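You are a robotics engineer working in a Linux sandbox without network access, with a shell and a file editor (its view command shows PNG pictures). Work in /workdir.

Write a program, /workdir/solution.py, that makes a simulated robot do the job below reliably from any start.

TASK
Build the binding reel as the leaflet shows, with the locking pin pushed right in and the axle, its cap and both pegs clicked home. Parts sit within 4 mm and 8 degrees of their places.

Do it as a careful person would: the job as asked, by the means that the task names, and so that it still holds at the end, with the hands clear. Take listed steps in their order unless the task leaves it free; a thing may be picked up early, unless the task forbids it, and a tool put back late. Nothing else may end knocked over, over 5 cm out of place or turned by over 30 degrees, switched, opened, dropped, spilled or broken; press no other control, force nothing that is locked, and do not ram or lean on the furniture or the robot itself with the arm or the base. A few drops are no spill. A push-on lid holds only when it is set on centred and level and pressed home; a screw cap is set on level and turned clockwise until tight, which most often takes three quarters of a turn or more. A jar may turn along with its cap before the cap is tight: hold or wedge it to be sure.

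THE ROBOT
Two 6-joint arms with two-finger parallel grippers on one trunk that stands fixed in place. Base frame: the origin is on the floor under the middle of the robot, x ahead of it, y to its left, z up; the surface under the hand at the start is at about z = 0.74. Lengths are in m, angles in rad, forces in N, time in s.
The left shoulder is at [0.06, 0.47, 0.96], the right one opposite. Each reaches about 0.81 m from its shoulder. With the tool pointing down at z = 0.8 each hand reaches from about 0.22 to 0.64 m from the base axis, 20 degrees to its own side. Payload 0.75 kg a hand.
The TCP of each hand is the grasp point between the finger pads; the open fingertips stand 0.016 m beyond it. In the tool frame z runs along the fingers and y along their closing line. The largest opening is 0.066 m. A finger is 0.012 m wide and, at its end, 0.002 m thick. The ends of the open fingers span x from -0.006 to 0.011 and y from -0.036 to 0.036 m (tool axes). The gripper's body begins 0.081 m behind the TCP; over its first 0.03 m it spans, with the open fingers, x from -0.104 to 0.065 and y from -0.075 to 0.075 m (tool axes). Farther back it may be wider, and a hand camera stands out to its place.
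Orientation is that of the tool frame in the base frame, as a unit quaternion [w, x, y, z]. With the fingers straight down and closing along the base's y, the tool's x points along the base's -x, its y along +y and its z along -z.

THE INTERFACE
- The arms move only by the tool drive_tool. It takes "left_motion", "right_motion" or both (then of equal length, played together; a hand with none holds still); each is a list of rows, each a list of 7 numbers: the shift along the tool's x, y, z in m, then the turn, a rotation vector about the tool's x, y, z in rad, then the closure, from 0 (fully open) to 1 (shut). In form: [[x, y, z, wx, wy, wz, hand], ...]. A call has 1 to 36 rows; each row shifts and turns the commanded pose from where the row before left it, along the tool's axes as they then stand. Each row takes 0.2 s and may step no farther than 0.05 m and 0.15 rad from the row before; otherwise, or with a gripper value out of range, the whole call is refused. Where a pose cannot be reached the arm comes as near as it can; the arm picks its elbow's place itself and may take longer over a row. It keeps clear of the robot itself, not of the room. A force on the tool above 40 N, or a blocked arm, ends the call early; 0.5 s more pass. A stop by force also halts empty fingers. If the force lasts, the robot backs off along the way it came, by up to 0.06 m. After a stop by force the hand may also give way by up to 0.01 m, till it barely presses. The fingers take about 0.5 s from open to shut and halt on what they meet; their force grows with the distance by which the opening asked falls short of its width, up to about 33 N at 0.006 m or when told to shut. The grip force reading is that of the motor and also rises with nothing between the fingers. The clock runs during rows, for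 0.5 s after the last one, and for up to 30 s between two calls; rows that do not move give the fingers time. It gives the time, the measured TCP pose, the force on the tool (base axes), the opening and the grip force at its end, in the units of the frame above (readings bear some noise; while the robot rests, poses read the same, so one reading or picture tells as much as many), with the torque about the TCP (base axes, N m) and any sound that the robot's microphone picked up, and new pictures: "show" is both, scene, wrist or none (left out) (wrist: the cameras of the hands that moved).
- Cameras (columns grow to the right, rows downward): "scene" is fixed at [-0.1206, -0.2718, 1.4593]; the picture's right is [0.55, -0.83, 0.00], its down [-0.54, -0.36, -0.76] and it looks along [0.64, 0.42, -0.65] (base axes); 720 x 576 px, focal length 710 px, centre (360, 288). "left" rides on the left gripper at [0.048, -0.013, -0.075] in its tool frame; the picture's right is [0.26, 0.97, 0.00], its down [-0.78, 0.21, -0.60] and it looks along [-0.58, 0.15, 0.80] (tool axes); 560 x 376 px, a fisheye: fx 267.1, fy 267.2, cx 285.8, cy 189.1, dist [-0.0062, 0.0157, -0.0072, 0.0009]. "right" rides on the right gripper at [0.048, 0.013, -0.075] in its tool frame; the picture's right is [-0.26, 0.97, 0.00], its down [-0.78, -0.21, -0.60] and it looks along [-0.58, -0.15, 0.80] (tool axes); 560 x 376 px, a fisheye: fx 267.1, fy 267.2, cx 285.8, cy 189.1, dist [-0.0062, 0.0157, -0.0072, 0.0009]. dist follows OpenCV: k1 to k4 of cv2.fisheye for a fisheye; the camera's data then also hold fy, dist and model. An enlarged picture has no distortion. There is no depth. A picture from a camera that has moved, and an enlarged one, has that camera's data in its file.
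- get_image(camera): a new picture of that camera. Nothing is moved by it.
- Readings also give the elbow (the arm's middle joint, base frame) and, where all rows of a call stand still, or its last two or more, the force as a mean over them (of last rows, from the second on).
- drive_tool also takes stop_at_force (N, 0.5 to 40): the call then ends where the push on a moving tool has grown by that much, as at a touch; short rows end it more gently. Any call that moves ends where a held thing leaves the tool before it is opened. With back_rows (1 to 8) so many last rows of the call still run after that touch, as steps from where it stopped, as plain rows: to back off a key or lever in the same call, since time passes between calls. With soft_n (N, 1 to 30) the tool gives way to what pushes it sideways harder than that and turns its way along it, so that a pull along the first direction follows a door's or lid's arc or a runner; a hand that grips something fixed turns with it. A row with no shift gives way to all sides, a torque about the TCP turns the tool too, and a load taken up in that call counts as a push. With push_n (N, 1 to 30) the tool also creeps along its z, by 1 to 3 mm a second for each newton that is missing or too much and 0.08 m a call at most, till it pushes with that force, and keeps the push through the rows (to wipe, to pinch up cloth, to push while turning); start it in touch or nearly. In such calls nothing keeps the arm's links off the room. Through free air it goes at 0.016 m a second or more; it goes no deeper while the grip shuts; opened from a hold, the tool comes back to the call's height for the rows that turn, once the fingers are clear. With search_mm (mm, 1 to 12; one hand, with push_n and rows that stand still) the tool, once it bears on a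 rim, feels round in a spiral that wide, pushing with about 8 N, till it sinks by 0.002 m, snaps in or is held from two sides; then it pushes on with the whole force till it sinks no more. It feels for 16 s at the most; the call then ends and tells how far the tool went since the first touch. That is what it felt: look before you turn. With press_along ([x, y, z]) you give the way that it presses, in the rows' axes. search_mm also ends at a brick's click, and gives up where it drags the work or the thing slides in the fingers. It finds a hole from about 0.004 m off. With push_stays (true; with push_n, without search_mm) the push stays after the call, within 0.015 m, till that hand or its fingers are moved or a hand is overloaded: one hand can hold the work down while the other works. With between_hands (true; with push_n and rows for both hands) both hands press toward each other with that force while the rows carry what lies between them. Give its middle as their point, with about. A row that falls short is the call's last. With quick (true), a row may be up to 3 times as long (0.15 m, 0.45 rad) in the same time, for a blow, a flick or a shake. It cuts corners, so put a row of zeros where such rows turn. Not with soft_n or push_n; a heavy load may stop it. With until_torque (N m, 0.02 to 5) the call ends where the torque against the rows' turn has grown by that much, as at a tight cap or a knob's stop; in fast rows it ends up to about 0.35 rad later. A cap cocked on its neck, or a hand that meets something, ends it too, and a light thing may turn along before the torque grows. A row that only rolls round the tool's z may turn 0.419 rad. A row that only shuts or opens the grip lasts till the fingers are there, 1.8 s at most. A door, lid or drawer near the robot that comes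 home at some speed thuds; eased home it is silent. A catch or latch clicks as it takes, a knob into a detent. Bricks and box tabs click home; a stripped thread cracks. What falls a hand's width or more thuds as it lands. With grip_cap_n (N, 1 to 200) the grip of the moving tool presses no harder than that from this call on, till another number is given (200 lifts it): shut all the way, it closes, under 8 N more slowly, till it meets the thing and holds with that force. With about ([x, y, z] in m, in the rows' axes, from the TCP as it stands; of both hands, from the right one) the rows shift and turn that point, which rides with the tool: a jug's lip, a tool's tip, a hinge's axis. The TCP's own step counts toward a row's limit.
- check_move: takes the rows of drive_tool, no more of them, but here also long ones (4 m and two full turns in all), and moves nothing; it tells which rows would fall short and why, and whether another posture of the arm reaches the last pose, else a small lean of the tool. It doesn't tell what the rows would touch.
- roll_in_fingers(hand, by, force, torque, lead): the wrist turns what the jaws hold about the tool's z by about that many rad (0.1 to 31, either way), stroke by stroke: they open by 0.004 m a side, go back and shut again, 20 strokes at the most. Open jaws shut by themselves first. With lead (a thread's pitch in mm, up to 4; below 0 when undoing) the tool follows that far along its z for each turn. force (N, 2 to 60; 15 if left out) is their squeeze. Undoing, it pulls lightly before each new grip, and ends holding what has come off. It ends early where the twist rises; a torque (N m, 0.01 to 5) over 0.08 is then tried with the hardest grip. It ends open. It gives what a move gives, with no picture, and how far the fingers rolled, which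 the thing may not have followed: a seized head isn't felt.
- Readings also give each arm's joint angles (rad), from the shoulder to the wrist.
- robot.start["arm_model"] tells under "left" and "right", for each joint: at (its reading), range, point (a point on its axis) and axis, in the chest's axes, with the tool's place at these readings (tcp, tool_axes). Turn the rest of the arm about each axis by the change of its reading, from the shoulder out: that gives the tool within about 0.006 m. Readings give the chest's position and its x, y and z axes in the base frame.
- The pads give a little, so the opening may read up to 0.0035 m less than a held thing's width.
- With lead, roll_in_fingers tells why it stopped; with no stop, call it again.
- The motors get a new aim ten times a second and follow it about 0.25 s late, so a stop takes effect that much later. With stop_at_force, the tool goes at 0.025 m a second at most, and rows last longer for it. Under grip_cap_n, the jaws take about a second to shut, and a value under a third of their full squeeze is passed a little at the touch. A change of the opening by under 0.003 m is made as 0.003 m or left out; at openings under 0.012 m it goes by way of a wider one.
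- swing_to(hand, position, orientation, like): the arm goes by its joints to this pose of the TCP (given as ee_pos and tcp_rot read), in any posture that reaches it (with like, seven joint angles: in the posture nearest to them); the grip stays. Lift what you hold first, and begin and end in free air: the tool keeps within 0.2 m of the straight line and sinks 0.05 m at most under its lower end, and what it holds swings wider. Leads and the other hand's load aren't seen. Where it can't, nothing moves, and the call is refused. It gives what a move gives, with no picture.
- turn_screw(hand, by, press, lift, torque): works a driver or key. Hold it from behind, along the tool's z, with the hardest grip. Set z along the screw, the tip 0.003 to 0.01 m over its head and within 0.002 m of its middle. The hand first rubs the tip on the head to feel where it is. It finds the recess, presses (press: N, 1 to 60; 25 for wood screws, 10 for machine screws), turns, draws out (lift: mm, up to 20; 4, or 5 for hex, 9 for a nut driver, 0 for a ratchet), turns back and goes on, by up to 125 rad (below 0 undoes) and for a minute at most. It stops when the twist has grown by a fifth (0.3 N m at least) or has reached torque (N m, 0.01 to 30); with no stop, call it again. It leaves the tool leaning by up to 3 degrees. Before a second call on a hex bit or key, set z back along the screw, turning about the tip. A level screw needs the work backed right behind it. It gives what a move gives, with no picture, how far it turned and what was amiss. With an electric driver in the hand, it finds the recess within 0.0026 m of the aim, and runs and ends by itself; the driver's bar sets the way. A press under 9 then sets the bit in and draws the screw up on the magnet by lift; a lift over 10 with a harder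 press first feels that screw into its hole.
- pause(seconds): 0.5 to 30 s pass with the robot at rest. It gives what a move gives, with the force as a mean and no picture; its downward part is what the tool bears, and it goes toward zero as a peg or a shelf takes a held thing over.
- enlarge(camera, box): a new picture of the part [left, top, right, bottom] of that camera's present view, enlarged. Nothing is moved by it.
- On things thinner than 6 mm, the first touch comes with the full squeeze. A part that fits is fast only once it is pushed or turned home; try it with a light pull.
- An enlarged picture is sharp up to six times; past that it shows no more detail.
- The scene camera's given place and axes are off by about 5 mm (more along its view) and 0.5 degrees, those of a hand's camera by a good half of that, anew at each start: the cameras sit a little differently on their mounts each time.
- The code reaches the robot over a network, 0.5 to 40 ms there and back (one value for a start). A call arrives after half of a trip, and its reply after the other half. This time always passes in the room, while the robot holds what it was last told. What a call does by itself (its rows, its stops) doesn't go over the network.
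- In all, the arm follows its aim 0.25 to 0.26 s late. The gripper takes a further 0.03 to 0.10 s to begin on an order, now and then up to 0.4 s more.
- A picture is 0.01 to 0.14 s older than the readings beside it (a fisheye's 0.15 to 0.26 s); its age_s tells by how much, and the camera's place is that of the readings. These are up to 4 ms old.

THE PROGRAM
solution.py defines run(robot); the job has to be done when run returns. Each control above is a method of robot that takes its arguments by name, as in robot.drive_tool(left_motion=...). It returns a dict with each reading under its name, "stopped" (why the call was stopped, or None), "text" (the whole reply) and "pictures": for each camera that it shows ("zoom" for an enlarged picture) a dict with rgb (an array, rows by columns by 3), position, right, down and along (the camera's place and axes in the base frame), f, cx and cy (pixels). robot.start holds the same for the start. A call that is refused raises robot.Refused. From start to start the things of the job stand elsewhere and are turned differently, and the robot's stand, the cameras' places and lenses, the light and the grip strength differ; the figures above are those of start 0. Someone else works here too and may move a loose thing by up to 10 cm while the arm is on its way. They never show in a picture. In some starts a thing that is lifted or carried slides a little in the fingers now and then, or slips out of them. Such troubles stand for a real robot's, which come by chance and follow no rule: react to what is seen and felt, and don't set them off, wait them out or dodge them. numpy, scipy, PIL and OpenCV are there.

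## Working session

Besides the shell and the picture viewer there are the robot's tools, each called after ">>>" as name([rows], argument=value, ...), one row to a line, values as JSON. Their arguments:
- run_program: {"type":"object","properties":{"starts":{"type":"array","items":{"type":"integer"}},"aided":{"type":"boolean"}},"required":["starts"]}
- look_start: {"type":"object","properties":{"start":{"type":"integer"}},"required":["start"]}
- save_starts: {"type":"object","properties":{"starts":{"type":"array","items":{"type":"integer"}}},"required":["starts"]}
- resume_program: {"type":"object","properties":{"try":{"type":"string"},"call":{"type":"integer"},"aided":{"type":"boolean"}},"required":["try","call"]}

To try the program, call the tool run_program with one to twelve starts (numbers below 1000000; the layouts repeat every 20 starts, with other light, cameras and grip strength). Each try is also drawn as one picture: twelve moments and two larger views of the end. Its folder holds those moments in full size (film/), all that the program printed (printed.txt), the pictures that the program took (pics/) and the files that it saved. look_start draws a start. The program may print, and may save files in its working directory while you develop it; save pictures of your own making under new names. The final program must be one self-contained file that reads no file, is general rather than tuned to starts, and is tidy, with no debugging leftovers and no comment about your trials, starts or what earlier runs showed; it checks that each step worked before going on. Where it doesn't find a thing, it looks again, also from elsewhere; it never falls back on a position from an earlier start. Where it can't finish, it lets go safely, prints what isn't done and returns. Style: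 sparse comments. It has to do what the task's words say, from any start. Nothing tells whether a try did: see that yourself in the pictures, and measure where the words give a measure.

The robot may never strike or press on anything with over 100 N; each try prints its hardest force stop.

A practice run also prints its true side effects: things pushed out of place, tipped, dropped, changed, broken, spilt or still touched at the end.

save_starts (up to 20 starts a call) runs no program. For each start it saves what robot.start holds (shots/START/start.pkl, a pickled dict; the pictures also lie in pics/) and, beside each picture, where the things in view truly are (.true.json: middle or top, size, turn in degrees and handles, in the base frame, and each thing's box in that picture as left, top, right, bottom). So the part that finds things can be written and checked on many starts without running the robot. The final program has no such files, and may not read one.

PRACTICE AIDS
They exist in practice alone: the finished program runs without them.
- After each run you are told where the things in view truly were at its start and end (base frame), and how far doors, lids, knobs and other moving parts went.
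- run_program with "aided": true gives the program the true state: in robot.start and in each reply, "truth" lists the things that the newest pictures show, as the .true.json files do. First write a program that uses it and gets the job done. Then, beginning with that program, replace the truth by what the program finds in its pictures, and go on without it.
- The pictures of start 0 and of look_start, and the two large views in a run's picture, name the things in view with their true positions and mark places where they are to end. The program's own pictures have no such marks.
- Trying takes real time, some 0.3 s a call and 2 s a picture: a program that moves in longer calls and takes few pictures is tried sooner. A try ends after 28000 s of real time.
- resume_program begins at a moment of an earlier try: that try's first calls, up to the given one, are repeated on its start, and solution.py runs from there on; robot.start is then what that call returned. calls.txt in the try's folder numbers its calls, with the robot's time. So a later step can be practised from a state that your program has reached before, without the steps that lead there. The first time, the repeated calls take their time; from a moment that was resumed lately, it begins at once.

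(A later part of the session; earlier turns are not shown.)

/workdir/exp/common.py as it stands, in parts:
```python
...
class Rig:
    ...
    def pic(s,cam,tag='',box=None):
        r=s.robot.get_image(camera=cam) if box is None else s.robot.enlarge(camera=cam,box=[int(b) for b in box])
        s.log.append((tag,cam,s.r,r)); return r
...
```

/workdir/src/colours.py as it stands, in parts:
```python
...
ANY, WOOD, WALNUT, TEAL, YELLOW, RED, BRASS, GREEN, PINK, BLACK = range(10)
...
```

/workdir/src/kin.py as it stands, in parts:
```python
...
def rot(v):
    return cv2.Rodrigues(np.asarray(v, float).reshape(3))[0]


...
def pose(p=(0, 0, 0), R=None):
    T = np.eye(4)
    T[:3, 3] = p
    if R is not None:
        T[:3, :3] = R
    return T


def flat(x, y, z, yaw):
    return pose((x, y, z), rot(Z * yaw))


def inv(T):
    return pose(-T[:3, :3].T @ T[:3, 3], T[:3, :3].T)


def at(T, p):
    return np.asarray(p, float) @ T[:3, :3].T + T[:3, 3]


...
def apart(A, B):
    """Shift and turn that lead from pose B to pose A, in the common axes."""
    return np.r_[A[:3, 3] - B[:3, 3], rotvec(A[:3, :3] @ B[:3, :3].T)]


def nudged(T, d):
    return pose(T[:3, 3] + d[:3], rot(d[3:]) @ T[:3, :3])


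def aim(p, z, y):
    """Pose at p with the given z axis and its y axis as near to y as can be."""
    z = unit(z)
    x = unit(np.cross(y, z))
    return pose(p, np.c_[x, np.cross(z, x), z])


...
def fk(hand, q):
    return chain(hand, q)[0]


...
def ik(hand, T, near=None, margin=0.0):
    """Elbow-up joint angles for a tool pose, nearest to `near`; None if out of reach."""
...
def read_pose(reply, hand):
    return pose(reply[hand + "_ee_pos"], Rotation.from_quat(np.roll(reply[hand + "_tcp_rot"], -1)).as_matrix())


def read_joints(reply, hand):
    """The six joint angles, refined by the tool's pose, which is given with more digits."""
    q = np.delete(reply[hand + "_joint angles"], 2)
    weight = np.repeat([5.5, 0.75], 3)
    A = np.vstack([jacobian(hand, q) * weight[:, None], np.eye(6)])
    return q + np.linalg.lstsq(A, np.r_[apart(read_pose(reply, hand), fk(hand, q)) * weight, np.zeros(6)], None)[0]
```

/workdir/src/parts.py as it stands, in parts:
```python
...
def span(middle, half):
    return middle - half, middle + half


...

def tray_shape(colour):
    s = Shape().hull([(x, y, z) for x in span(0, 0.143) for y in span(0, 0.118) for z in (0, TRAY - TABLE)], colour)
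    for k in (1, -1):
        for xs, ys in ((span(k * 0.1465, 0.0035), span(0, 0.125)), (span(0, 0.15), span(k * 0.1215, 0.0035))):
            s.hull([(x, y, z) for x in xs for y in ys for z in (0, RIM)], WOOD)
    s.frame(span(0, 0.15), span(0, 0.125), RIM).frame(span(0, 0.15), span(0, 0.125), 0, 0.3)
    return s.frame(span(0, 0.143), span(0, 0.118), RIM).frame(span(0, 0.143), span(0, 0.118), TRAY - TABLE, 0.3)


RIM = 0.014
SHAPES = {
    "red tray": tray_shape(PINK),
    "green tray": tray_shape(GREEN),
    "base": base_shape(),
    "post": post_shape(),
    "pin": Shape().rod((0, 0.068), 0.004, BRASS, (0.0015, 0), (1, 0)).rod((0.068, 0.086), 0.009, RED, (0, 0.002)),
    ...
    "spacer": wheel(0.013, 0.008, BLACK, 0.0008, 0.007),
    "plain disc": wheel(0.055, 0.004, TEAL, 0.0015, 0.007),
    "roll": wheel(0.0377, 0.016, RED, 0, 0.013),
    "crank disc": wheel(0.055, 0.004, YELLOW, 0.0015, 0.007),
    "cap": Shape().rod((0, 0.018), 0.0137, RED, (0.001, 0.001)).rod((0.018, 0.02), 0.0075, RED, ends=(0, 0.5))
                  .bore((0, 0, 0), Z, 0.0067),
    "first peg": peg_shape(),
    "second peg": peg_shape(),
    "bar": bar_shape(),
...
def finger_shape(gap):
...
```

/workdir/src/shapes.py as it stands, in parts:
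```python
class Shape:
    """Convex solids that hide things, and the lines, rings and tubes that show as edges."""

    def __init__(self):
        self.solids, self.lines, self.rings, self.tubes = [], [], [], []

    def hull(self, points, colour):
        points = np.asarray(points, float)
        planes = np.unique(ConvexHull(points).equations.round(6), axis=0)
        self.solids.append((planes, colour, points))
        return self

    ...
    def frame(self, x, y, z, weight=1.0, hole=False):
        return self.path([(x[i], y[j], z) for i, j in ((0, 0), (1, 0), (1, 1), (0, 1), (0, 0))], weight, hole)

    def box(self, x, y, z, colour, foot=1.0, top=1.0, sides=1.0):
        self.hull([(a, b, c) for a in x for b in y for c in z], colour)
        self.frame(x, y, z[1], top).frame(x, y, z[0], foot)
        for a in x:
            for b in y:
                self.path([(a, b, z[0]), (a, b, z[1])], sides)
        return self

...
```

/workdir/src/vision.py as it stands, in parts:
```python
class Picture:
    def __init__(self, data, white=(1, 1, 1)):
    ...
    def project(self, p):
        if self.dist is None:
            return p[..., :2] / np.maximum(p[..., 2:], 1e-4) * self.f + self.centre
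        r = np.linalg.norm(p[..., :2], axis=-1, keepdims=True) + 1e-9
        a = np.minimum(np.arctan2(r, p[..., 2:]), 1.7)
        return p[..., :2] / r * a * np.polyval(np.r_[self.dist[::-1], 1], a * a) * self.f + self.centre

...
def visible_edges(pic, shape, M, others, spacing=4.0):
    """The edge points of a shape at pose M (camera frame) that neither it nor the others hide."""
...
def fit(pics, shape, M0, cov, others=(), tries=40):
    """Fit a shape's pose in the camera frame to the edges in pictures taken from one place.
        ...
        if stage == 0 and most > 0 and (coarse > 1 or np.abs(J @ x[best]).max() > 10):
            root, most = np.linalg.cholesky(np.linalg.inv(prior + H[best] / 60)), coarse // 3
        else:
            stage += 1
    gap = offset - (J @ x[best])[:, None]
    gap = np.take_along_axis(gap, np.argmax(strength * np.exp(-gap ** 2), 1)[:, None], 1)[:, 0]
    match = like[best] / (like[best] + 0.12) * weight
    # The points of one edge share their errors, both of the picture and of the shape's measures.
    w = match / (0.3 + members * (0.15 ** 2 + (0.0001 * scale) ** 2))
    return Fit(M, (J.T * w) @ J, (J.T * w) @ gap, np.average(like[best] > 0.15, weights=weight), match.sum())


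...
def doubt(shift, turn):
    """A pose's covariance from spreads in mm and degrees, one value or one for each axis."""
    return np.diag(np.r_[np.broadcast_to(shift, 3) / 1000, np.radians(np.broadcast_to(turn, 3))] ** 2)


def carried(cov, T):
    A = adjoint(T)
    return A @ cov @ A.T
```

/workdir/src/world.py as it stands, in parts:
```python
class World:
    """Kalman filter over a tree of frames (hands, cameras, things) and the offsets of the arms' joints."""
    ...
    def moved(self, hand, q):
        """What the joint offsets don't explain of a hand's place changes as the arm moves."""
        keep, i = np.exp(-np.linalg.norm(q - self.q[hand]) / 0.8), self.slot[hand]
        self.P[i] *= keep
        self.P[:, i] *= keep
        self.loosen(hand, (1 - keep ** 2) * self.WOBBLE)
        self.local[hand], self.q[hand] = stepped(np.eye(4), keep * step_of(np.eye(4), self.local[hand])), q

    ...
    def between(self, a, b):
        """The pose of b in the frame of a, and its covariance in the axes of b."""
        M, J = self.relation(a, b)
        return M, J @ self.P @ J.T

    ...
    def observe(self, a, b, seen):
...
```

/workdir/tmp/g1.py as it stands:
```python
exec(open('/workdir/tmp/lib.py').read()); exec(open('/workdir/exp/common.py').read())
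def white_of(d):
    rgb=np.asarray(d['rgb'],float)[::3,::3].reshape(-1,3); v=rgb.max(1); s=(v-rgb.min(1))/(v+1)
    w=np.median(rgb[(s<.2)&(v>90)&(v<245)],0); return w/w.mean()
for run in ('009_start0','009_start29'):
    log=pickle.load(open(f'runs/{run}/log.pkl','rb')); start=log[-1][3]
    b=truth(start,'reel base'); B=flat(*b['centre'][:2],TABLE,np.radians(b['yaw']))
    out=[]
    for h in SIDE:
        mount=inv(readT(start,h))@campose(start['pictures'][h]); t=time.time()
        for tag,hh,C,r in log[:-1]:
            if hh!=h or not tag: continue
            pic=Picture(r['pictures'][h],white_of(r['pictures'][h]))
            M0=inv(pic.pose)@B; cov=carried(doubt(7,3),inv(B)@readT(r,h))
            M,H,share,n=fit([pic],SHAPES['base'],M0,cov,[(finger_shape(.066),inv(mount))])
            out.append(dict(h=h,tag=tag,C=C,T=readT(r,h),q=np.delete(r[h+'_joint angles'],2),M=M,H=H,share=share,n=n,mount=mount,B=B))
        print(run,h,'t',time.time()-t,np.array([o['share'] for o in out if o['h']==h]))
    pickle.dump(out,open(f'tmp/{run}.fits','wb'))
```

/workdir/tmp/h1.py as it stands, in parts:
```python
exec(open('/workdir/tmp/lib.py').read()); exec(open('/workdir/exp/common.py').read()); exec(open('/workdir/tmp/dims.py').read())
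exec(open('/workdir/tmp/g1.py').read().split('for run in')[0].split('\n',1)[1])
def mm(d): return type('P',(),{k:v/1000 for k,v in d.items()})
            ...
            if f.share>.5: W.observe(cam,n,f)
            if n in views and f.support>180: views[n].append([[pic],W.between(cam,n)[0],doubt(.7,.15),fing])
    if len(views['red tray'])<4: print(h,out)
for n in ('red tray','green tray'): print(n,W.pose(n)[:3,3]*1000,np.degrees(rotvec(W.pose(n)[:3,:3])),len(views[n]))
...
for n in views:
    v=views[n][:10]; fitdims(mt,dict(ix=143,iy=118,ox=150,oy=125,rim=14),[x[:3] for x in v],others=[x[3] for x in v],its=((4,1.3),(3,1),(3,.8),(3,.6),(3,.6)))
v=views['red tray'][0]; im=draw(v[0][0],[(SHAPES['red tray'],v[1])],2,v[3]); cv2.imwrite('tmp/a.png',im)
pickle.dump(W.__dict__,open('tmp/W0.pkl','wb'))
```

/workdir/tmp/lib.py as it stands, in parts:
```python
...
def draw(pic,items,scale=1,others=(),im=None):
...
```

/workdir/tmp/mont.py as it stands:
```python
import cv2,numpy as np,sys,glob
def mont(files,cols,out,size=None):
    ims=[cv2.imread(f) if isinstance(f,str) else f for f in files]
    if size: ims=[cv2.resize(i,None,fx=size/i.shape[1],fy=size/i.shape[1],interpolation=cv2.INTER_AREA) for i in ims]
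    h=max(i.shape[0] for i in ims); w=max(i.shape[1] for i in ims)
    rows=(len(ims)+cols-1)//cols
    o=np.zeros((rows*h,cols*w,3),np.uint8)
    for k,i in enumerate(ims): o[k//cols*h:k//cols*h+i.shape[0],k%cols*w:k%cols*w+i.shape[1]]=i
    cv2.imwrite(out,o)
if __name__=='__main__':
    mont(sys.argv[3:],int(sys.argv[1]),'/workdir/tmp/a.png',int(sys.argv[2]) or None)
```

View /workdir/tmp/a.png

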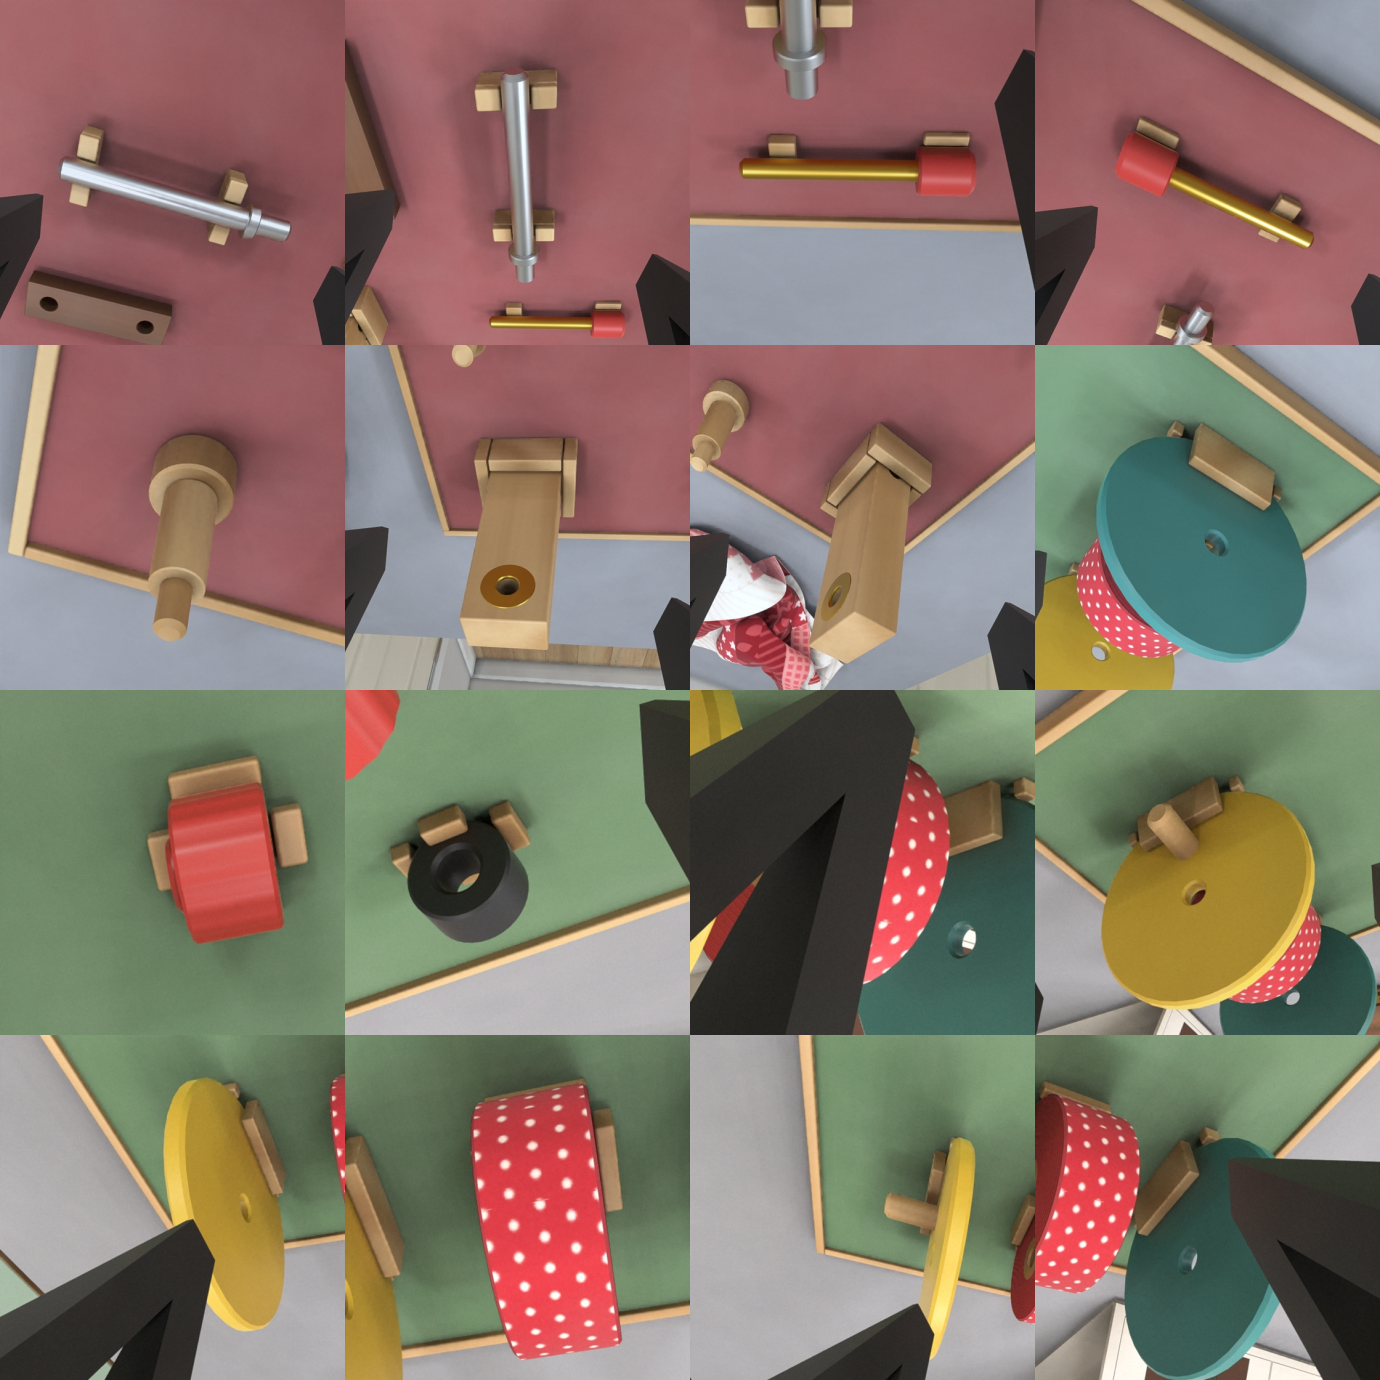

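```bash
cd /workdir && sed -i 's/0\.143/0.145/g; s/0\.118/0.12/g; s/k \* 0.1465, 0.0035/k * 0.1475, 0.0025/; s/k \* 0.1215, 0.0035/k * 0.1225, 0.0025/; s/RIM = 0.014/RIM = 0.012/' src/parts.py && sed -i "s/    if len(views\['red tray'\])<4: print(h,out)/    for o in out: SH.setdefault(o[0],[]).append(o[1])/; s/^views=/SH={}; views=/; s/ix=143,iy=118,ox=150,oy=125,rim=14/ix=145,iy=120,ox=150,oy=125,rim=12/; s/f.support>180/f.support>130/" tmp/h1.py && echo "print({n:np.percentile(v,[10,50,90]) for n,v in SH.items()})" >> tmp/h1.py && python tmp/h1.py
```

```text
red tray [492.57 539.91 739.89] [-0.35 -0.07 -0.3 ] 28
green tray [ 488.38 -131.01  739.75] [ 0.29 -0.15  1.08] 7
{'left': array([ 2.71, -1.54,  0.63, -3.19,  9.83, 24.96]), 'right': array([-14.44,   7.75,  -6.69,  11.96,  50.37, -96.77])}
ix=145.16(0.20) iy=120.07(0.18) ox=149.24(0.21) oy=124.67(0.18) rim=10.05(0.20) inl 0.84
ix=145.10(0.23) iy=120.88(0.25) ox=149.39(0.24) oy=125.63(0.27) rim=9.52(0.26) inl 0.71
{'base': array([0.91, 0.95, 0.98]), 'red tray': array([0.49, 0.58, 0.87]), 'green tray': array([0.39, 0.54, 0.81])}
```

```bash
cd /workdir && sed -i 's/RIM = 0.014/RIM = 0.0105/; s/RIM = 0.012/RIM = 0.0105/' src/parts.py && sed -i 's/rim=12/rim=10.5/' tmp/h1.py && python tmp/h1.py && python - <<'EOF'
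exec(open('/workdir/tmp/lib.py').read())
log=pickle.load(open('/workdir/runs/006_start0/log.pkl','rb'))
im=log[51][3]['pictures']['zoom']['rgb'][200:400,0:200,::-1]; im2=log[101][3]['pictures']['zoom']['rgb'][230:430,130:330,::-1]
a=cv2.imread('/workdir/tmp/a.png')
b=np.vstack([cv2.resize(i,(376,376),interpolation=cv2.INTER_CUBIC) for i in (im,im2)])
cv2.imwrite('/workdir/tmp/a.png',np.hstack([a[:,:1000],b]))
EOF
```

```text
red tray [492.76 540.01 740.36] [-0.28 -0.05 -0.28] 30
green tray [ 488.82 -130.91  740.01] [0.36 0.1  1.09] 10
{'left': array([ 2.19, -0.39,  0.26, -3.12,  9.09, 24.47]), 'right': array([-14.38,   9.41,  -7.85,  11.41,  50.29, -98.06])}
ix=145.24(0.20) iy=120.07(0.18) ox=149.30(0.21) oy=124.76(0.18) rim=9.08(0.19) inl 0.87
ix=145.46(0.21) iy=120.89(0.23) ox=149.70(0.23) oy=125.47(0.23) rim=8.97(0.22) inl 0.72
{'base': array([0.91, 0.94, 0.98]), 'red tray': array([0.49, 0.6 , 0.94]), 'green tray': array([0.39, 0.52, 0.83])}
```

View /workdir/tmp/a.png

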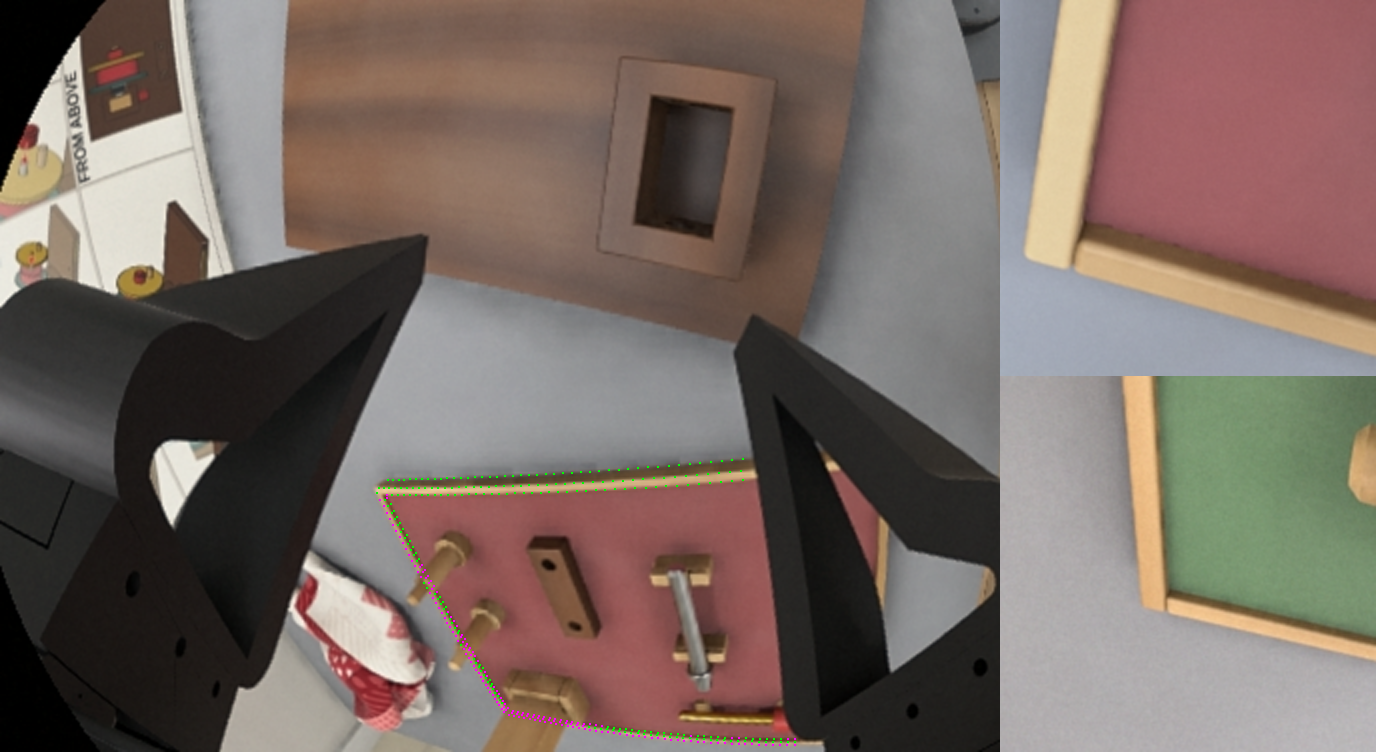

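```bash
cd /workdir && python - <<'EOF'
p=open('/workdir/src/parts.py').read()
a=p.index('def tray_shape'); b=p.index('SHAPES = {')
p=p[:a]+'''def tray_shape(colour):
    s = Shape(0.0008).block(span(0, 0.145), span(0, 0.12), (0, 0.008), colour)
    for k in (1, -1):
        s.block(span(k * 0.1475, 0.0025), span(0, 0.125), (0, 0.009), WOOD)
        s.block(span(0, 0.15), span(k * 0.1225, 0.0025), (0, 0.009), WOOD)
    s.frame(span(0, 0.15), span(0, 0.125), 0.009, 0.5).frame(span(0, 0.15), span(0, 0.125), 0, 0.3)
    return s.frame(span(0, 0.145), span(0, 0.12), 0.009)


'''+p[b:]
open('/workdir/src/parts.py','w').write(p)
s=open('/workdir/src/shapes.py').read()
s=s.replace('''    def __init__(self):
        self.solids, self.lines, self.rings, self.tubes = [], [], [], []
''','''    def __init__(self, tolerance=0.0001):
        self.solids, self.lines, self.rings, self.tubes, self.tolerance = [], [], [], [], tolerance
''').replace('''    def box(self, x, y, z, colour, foot=1.0, top=1.0, sides=1.0):
        self.hull([(a, b, c) for a in x for b in y for c in z], colour)
        self.frame(x, y, z[1], top)''','''    def block(self, x, y, z, colour):
        return self.hull([(a, b, c) for a in x for b in y for c in z], colour)

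    def box(self, x, y, z, colour, foot=1.0, top=1.0, sides=1.0):
        self.block(x, y, z, colour).frame(x, y, z[1], top)''')
open('/workdir/src/shapes.py','w').write(s)
v=open('/workdir/src/vision.py').read().replace('(0.0001 * scale)','(shape.tolerance * scale)')
open('/workdir/src/vision.py','w').write(v)
EOF
cat > tmp/h2.py <<'EOF'
exec(open('/workdir/tmp/lib.py').read()); exec(open('/workdir/exp/common.py').read())
exec(open('/workdir/tmp/g1.py').read().split('for run in')[0].split('\n',1)[1])
log=pickle.load(open('runs/006_start0/log.pkl','rb'))
W=World.__new__(World); W.__dict__=pickle.load(open('tmp/W0.pkl','rb'))
def lying(x,y,z,heading,back=0): return flat(x,y,z,np.radians(heading))@pose(R=rot(Y*np.pi/2))@pose(-Z*back)
CR={'post':('red tray',flat(.0853,.07,.008,np.radians(-96))),'pin':('red tray',lying(-.062,.075,.017,180,.043)),'axle':('red tray',lying(-.045,-.028,.025,-91,.052)),
'first peg':('red tray',flat(.1,-.02,.008,0)),'second peg':('red tray',flat(.1,-.08,.008,0)),'spacer':('green tray',lying(-.07,.052,.021,-87)),'plain disc':('green tray',lying(.075,.081,.063,-90)),
'roll':('green tray',lying(.075,.014,.046,-87)),'crank disc':('green tray',lying(.075,-.054,.063,-90)),'cap':('green tray',lying(-.07,-.03,.022,-87,.01))}
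for n,(p,T) in CR.items(): W.put(n,p,T,carried(doubt((2,2,.5),(1,1,3)),pose(R=T[:3,:3].T)))
views=[]
for tag,h,r0,r in log:
    if tag=='wide': views.append((h,r0,[r['pictures'][h]],[]))
    elif 'zoom' in r.get('pictures',{}): views[-1][2].append(r['pictures']['zoom']); views[-1][3].append(tag)
V=[]
for h,r0,ds,tags in views:
    W.moved(h,read_joints(r0,h)); w=white_of(ds[0]); pics=[Picture(d,w) for d in ds]; cam=h+' camera'; out=[]
    for n in ['base','red tray','green tray']+list(CR):
        M,cov=W.between(cam,n)
        if 'tray' not in n and n!='base' and np.linalg.norm(M[:3,3])>.25: continue
        others=[(finger_shape(.066),inv(W.local[cam]))]+[(SHAPES[o],W.between(cam,o)[0]) for o in CR if o!=n]
        f=fit(pics,SHAPES[n],M,cov*2+doubt(.5,.2),others)
        if f and f.support>40:
            out.append(f'{n} {f.share:.2f}')
            if f.share>.45: W.observe(cam,n,f)
    print(h,out); V.append((h,pics,{n:W.between(cam,n)[0] for n in ['base']+list(CR)},inv(W.local[cam])))
for n,(p,T) in CR.items(): print(n,apart(W.local[n],T)*[1e3,1e3,1e3,57,57,57])
pickle.dump([(h,[p.__dict__ for p in pics],Ms,F) for h,pics,Ms,F in V],open('tmp/V.pkl','wb'))
EOF
python tmp/h2.py
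```

```text
left ['base 0.94', 'red tray 0.94', 'green tray 1.00']
left ['base 0.95', 'red tray 0.89', 'green tray 0.64']
left ['base 0.93', 'red tray 0.85']
left ['base 0.92', 'red tray 0.92', 'green tray 0.71']
left ['base 0.91', 'red tray 0.88', 'axle 0.66']
left ['red tray 0.89', 'axle 0.70', 'second peg 0.60']
left ['base 0.92', 'red tray 0.84', 'green tray 0.76', 'pin 0.74', 'axle 0.74']
left ['base 0.96', 'red tray 0.92', 'second peg 0.69']
left ['red tray 0.68', 'first peg 0.82']
left ['red tray 0.69']
left ['green tray 0.76']
right ['green tray 0.51', 'spacer 0.80', 'cap 0.70']
right ['base 0.78', 'red tray 0.58', 'green tray 0.69', 'spacer 0.67', 'crank disc 0.64', 'cap 0.52']
right ['red tray 0.84', 'green tray 0.73']
right ['green tray 0.61', 'plain disc 0.74', 'roll 0.69', 'crank disc 0.77']
right ['green tray 0.47', 'roll 0.64', 'crank disc 0.73']
post [0. 0. 0. 0. 0. 0.]
pin [ 0.15  0.18 -0.39 -0.   -0.41 -0.03]
axle [-0.61 -0.01 -0.94  0.4  -0.02  1.03]
first peg [-0.48 -0.94 -0.06 -0.1   0.14 -0.  ]
second peg [-2.28 -0.72 -0.3  -0.13  1.24 -0.  ]
spacer [-0.62  0.04 -0.75  0.12  0.   -2.84]
plain disc [-0.78  0.12 -1.05 -0.17  0.    0.16]
roll [-1.67  0.28  0.49  0.23  0.01 -2.64]
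crank disc [-1.03  0.14 -0.16 -0.27 -0.    0.13]
cap [-0.31  0.11 -0.1  -0.05 -0.   -3.01]
```

```bash
cd /workdir && sed -i "s/np.linalg.norm(M\[:3,3\])>.25/np.linalg.norm(M[:3,3])>.31/; s/-87)/-90)/g; s/-87,/-90,/; s/-91,/-90,/; s/radians(-96)/radians(-93)/" tmp/h2.py && python tmp/h2.py | tail -10 && cat > tmp/h3.py <<'EOF'
exec(open('/workdir/tmp/lib.py').read())
V=pickle.load(open('tmp/V.pkl','rb'))
def P(d): p=Picture.__new__(Picture); p.__dict__=d; return p
def wire(im,pic,M,x,y,z,col=(255,255,0),k=1):
    s=Shape().box(np.array(x)/1e3,np.array(y)/1e3,np.array(z)/1e3,0)
    e=visible_edges(pic,s,M,(),3.)
    for p in e['px']: cv2.circle(im,tuple(np.round((p+.5)*k-.5).astype(int)),0,col,-1)
def view(v,i,name,boxes,centre,half,out=345):
    h,pics,Ms,F=V[v]; pic=P(pics[i]); M=Ms[name]
    c=at(M,centre); px=pic.project(c); r=half*pic.f[0]/np.linalg.norm(c); k=out/(2*r)
    q=copy.copy(pic); A=np.array([[k,0,-(px[0]-r)*k],[0,k,-(px[1]-r)*k]]); q.rgb=cv2.warpAffine(pic.rgb,A,(out,out),flags=cv2.INTER_CUBIC).clip(0,255); q.tone=np.log(q.rgb+25); q.f=pic.f*k; q.centre=pic.centre*k+A[:,2]; q.size=np.array([out,out])
    im=draw(q,[(SHAPES[name],M)])
    for b in boxes: wire(im,q,M,*b)
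    return im
if __name__=='__main__':
    # part frames: lying parts have +x pointing down
    ims=[view(v,2,'base',[((-92.4,-67.6),(1.5,42.5),(21.9,22))],(-.08,.022,.035),.045) for v in (0,1,2,3)]
    ax=[((-2,16),(k*5.3,k*13),z) for k in(1,-1) for z in((26,34),(90,100))]
    ims+=[view(4,1,'axle',ax,(0,0,.052),.06),view(5,1,'axle',ax,(0,0,.052),.06)]
    pn=[((4,9),(k*7.5,k*12),(70,84)) for k in(1,-1)]+[((0,9),(k*4.3,k*9),(8,16)) for k in(1,-1)]
    ims+=[view(5,2,'pin',pn,(0,0,.055),.045),view(6,1,'pin',pn,(0,0,.055),.045)]
    cp=[((8,14),(k*11.5,k*16),(1,17)) for k in(1,-1)]+[((8,14),(-6,6),z) for z in((-6,-1),(21,26))]
    ims+=[view(11,1,'cap',cp,(0,0,.01),.03),view(12,1,'cap',cp,(0,0,.01),.03)]
    sp=[((7,13),(k*11,k*16),(-7,7)) for k in(1,-1)]+[((7,13),(-6,6),z) for z in((-14,-9),(9,14))]
    ims+=[view(11,2,'spacer',sp,(0,0,0),.03),view(12,2,'spacer',sp,(0,0,0),.03)]
    mont(ims,4,'tmp/a.png')
EOF
python tmp/h3.py
```

```text
post [-0.16  0.21 -0.92  0.34 -0.03  3.39]
pin [ 0.08 -0.19 -0.74  0.   -0.42  0.05]
axle [ 0.05 -0.26 -0.88  0.39  0.    0.05]
first peg [ 0.   -0.17 -0.88  0.12  0.29  0.  ]
second peg [-1.55  0.04 -0.7   0.31  1.37  0.  ]
spacer [-0.57 -0.18 -0.73 -0.27 -0.    0.04]
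plain disc [-0.42  0.29 -0.91 -0.17  0.    0.07]
roll [-0.26 -0.04 -0.39  0.02  0.    0.32]
crank disc [-0.9  -0.27 -0.17 -0.16 -0.    0.03]
cap [-0.78 -0.09 -0.13  0.07 -0.   -0.03]
```

View /workdir/tmp/a.png

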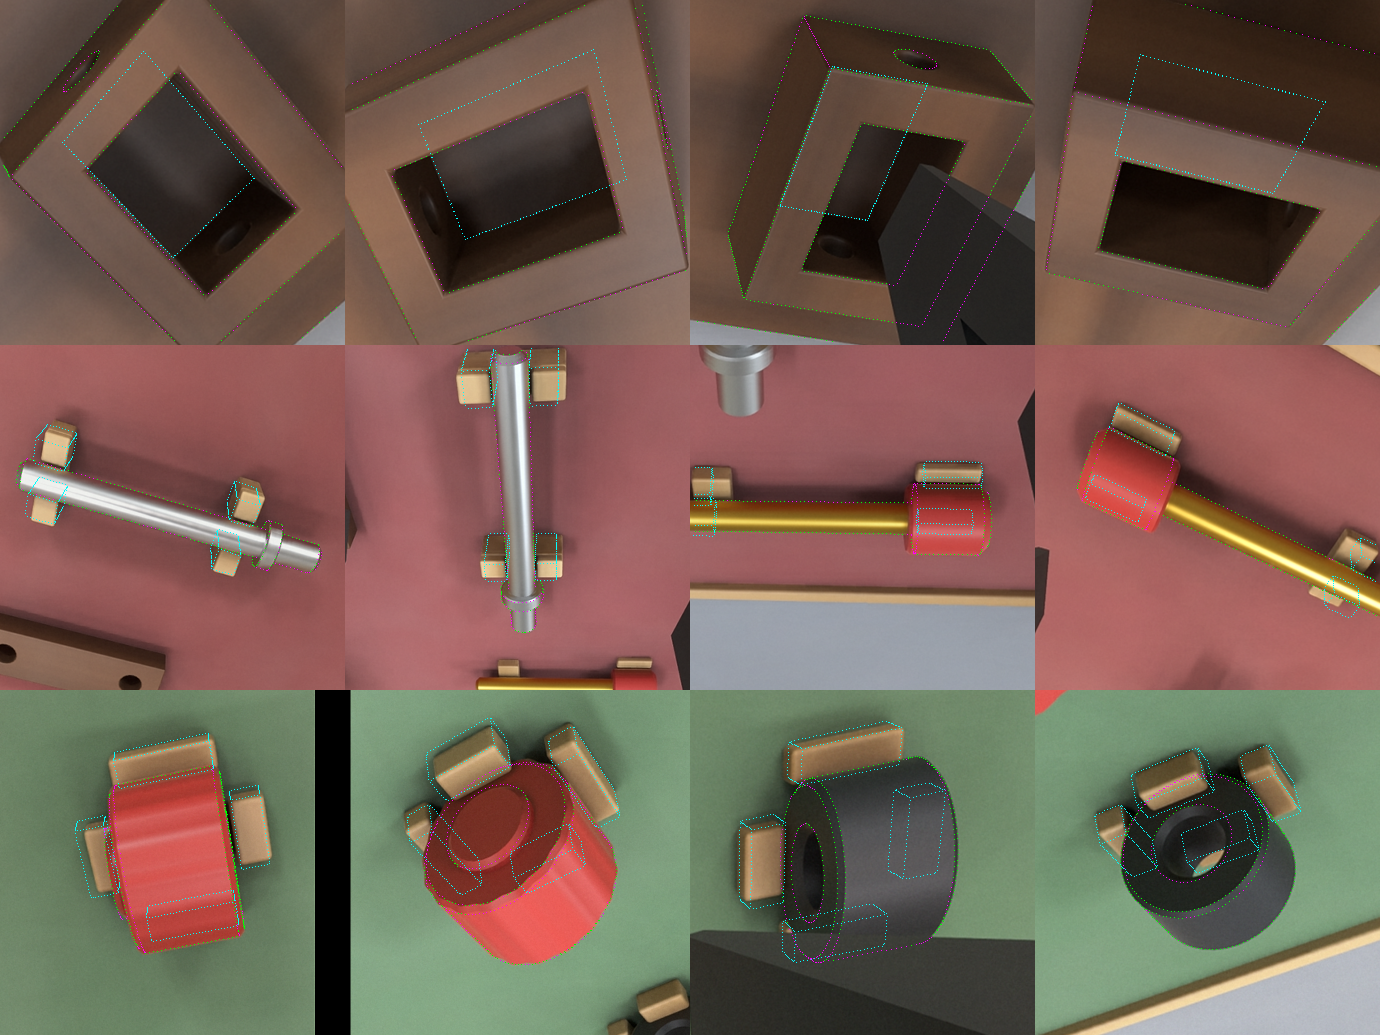

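```bash
cd /workdir && python - <<'EOF'
exec(open('/workdir/tmp/lib.py').read())
np.set_printoptions(precision=3)
rng=np.random.default_rng(1); d=[rng.normal(size=3)*.01 for _ in range(6)]
T0=aim((.36,.08,.87),(0,.85,-.5),(-1,0,0))
for k in d[3:]: print(ik('right',nudged(T0,np.r_[k,0,0,0])))
print(ik('right',aim((.36,.0,.92),(0,.85,-.5),(-1,0,0))))
log=pickle.load(open('runs/011_start0/log.pkl','rb'))
for i in range(44,60): 
    c,r=log[i]; print((apart(read_pose(r,'right'),fk('right',c['right']))*1000).round(1),((read_joints(r,'right')-c['right'])*1000).round(0))
print(log[50][1]['text'])
EOF
```

```text
[ 0.895  0.704  1.482  1.524  0.57  -1.901]
[ 0.91   0.704  1.526 -1.541 -0.558  1.16 ]
[ 0.891  0.727  1.472  1.541  0.573 -1.924]
[ 0.782  0.452  1.773  1.517  0.659 -1.975]
[ -2.8  -1.3 -11.8 -15.5  13.1   9.5] [ 0. 19.  5. -1.  5. -8.]
[ -3.6  -1.1 -12.8 -16.2  17.7   7.5] [ 2. 21.  5.  0.  4. -4.]
[ -2.3  -2.  -12.9 -16.3  23.    4.4] [-1. 21.  5. -3.  7.  2.]
[ -3.3  -1.5 -13.5 -16.2  27.    3.7] [ 0. 22.  5. -1.  8.  4.]
[ -3.1  -0.9 -12.4 -20.1  17.9   8.6] [  1.  21.   1. -13.   5.   8.]
[ -3.3  -0.3 -12.  -16.9  22.5   6.7] [ 2. 21.  1. -7.  6.  9.]
[ -3.3   0.3 -12.4 -13.   17.7   4.3] [ 4. 22.  2.  3.  3. -3.]
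[ -3.5   0.3 -12.6 -12.9  21.6   3.6] [ 4. 22.  3.  5.  3. -1.]
[ -3.8  -1.1 -14.  -19.9  19.6   7.6] [ 2. 22.  4. -7.  4.  3.]
[ -3.7  -0.6 -13.4 -19.8  17.2   6.6] [ 4. 21.  5. -5.  1.  1.]
[ -3.4  -0.7 -12.5 -17.1  16.    6.4] [ 3. 20.  5. -2.  2. -2.]
[ -4.1  -0.1 -12.9 -15.8  21.2   6.5] [ 4. 21.  5.  2.  3. -0.]
[ -4.    0.3 -13.2 -12.5  19.5   4.4] [ 5. 22.  6.  9.  3. -8.]
[ -4.   -0.4 -14.3 -21.8  20.4   3.3] [ 5. 21.  5. -7. -2.  6.]
[ -3.1  -0.6 -13.6 -17.3  21.    5.9] [ 2. 22.  3. -3.  4.  3.]
[ -3.1  -0.1 -12.1 -14.5  17.3   4.3] [ 3. 20.  5.  2.  1. -4.]
t: 42.8
left_ee_pos: [0.4603, 0.2215, 0.8921]
left_tcp_rot: [-0.007, 0.002, 1.0, 0.005]
left_contact_force: [1.6, -1.0, -0.6]
left_moment: [0.01, 0.0, 0.03]
left_finger_gap: 0.066
left_grip_force: 0.1
left_joint angles: [0.557, 0.49, 0.0, 1.436, -0.002, 1.234, 0.552]
left_elbow: [0.225, 0.3679, 1.1969]
right_ee_pos: [0.3594, -0.0004, 0.9096]
right_tcp_rot: [-0.345, 0.616, -0.616, -0.349]
right_contact_force: [0.8, 2.0, -1.8]
right_moment: [0.01, 0.04, 0.06]
right_finger_gap: 0.066
right_grip_force: 0.1
right_joint angles: [0.782, 0.471, 0.0, 1.772, 1.515, 0.658, -1.983]
right_elbow: [0.194, -0.3371, 1.2]
left joints allow a turn about the tool's z of: [3.491, -2.443]
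right joints allow a turn about the tool's z of: [5.061, -1.047]
chest position: [-0.0, 0.0, 0.96]
chest axes: [[1.0, 0.0, 0.0], [0.0, 1.0, 0.0], [0.0, 0.0, 1.0]]
```

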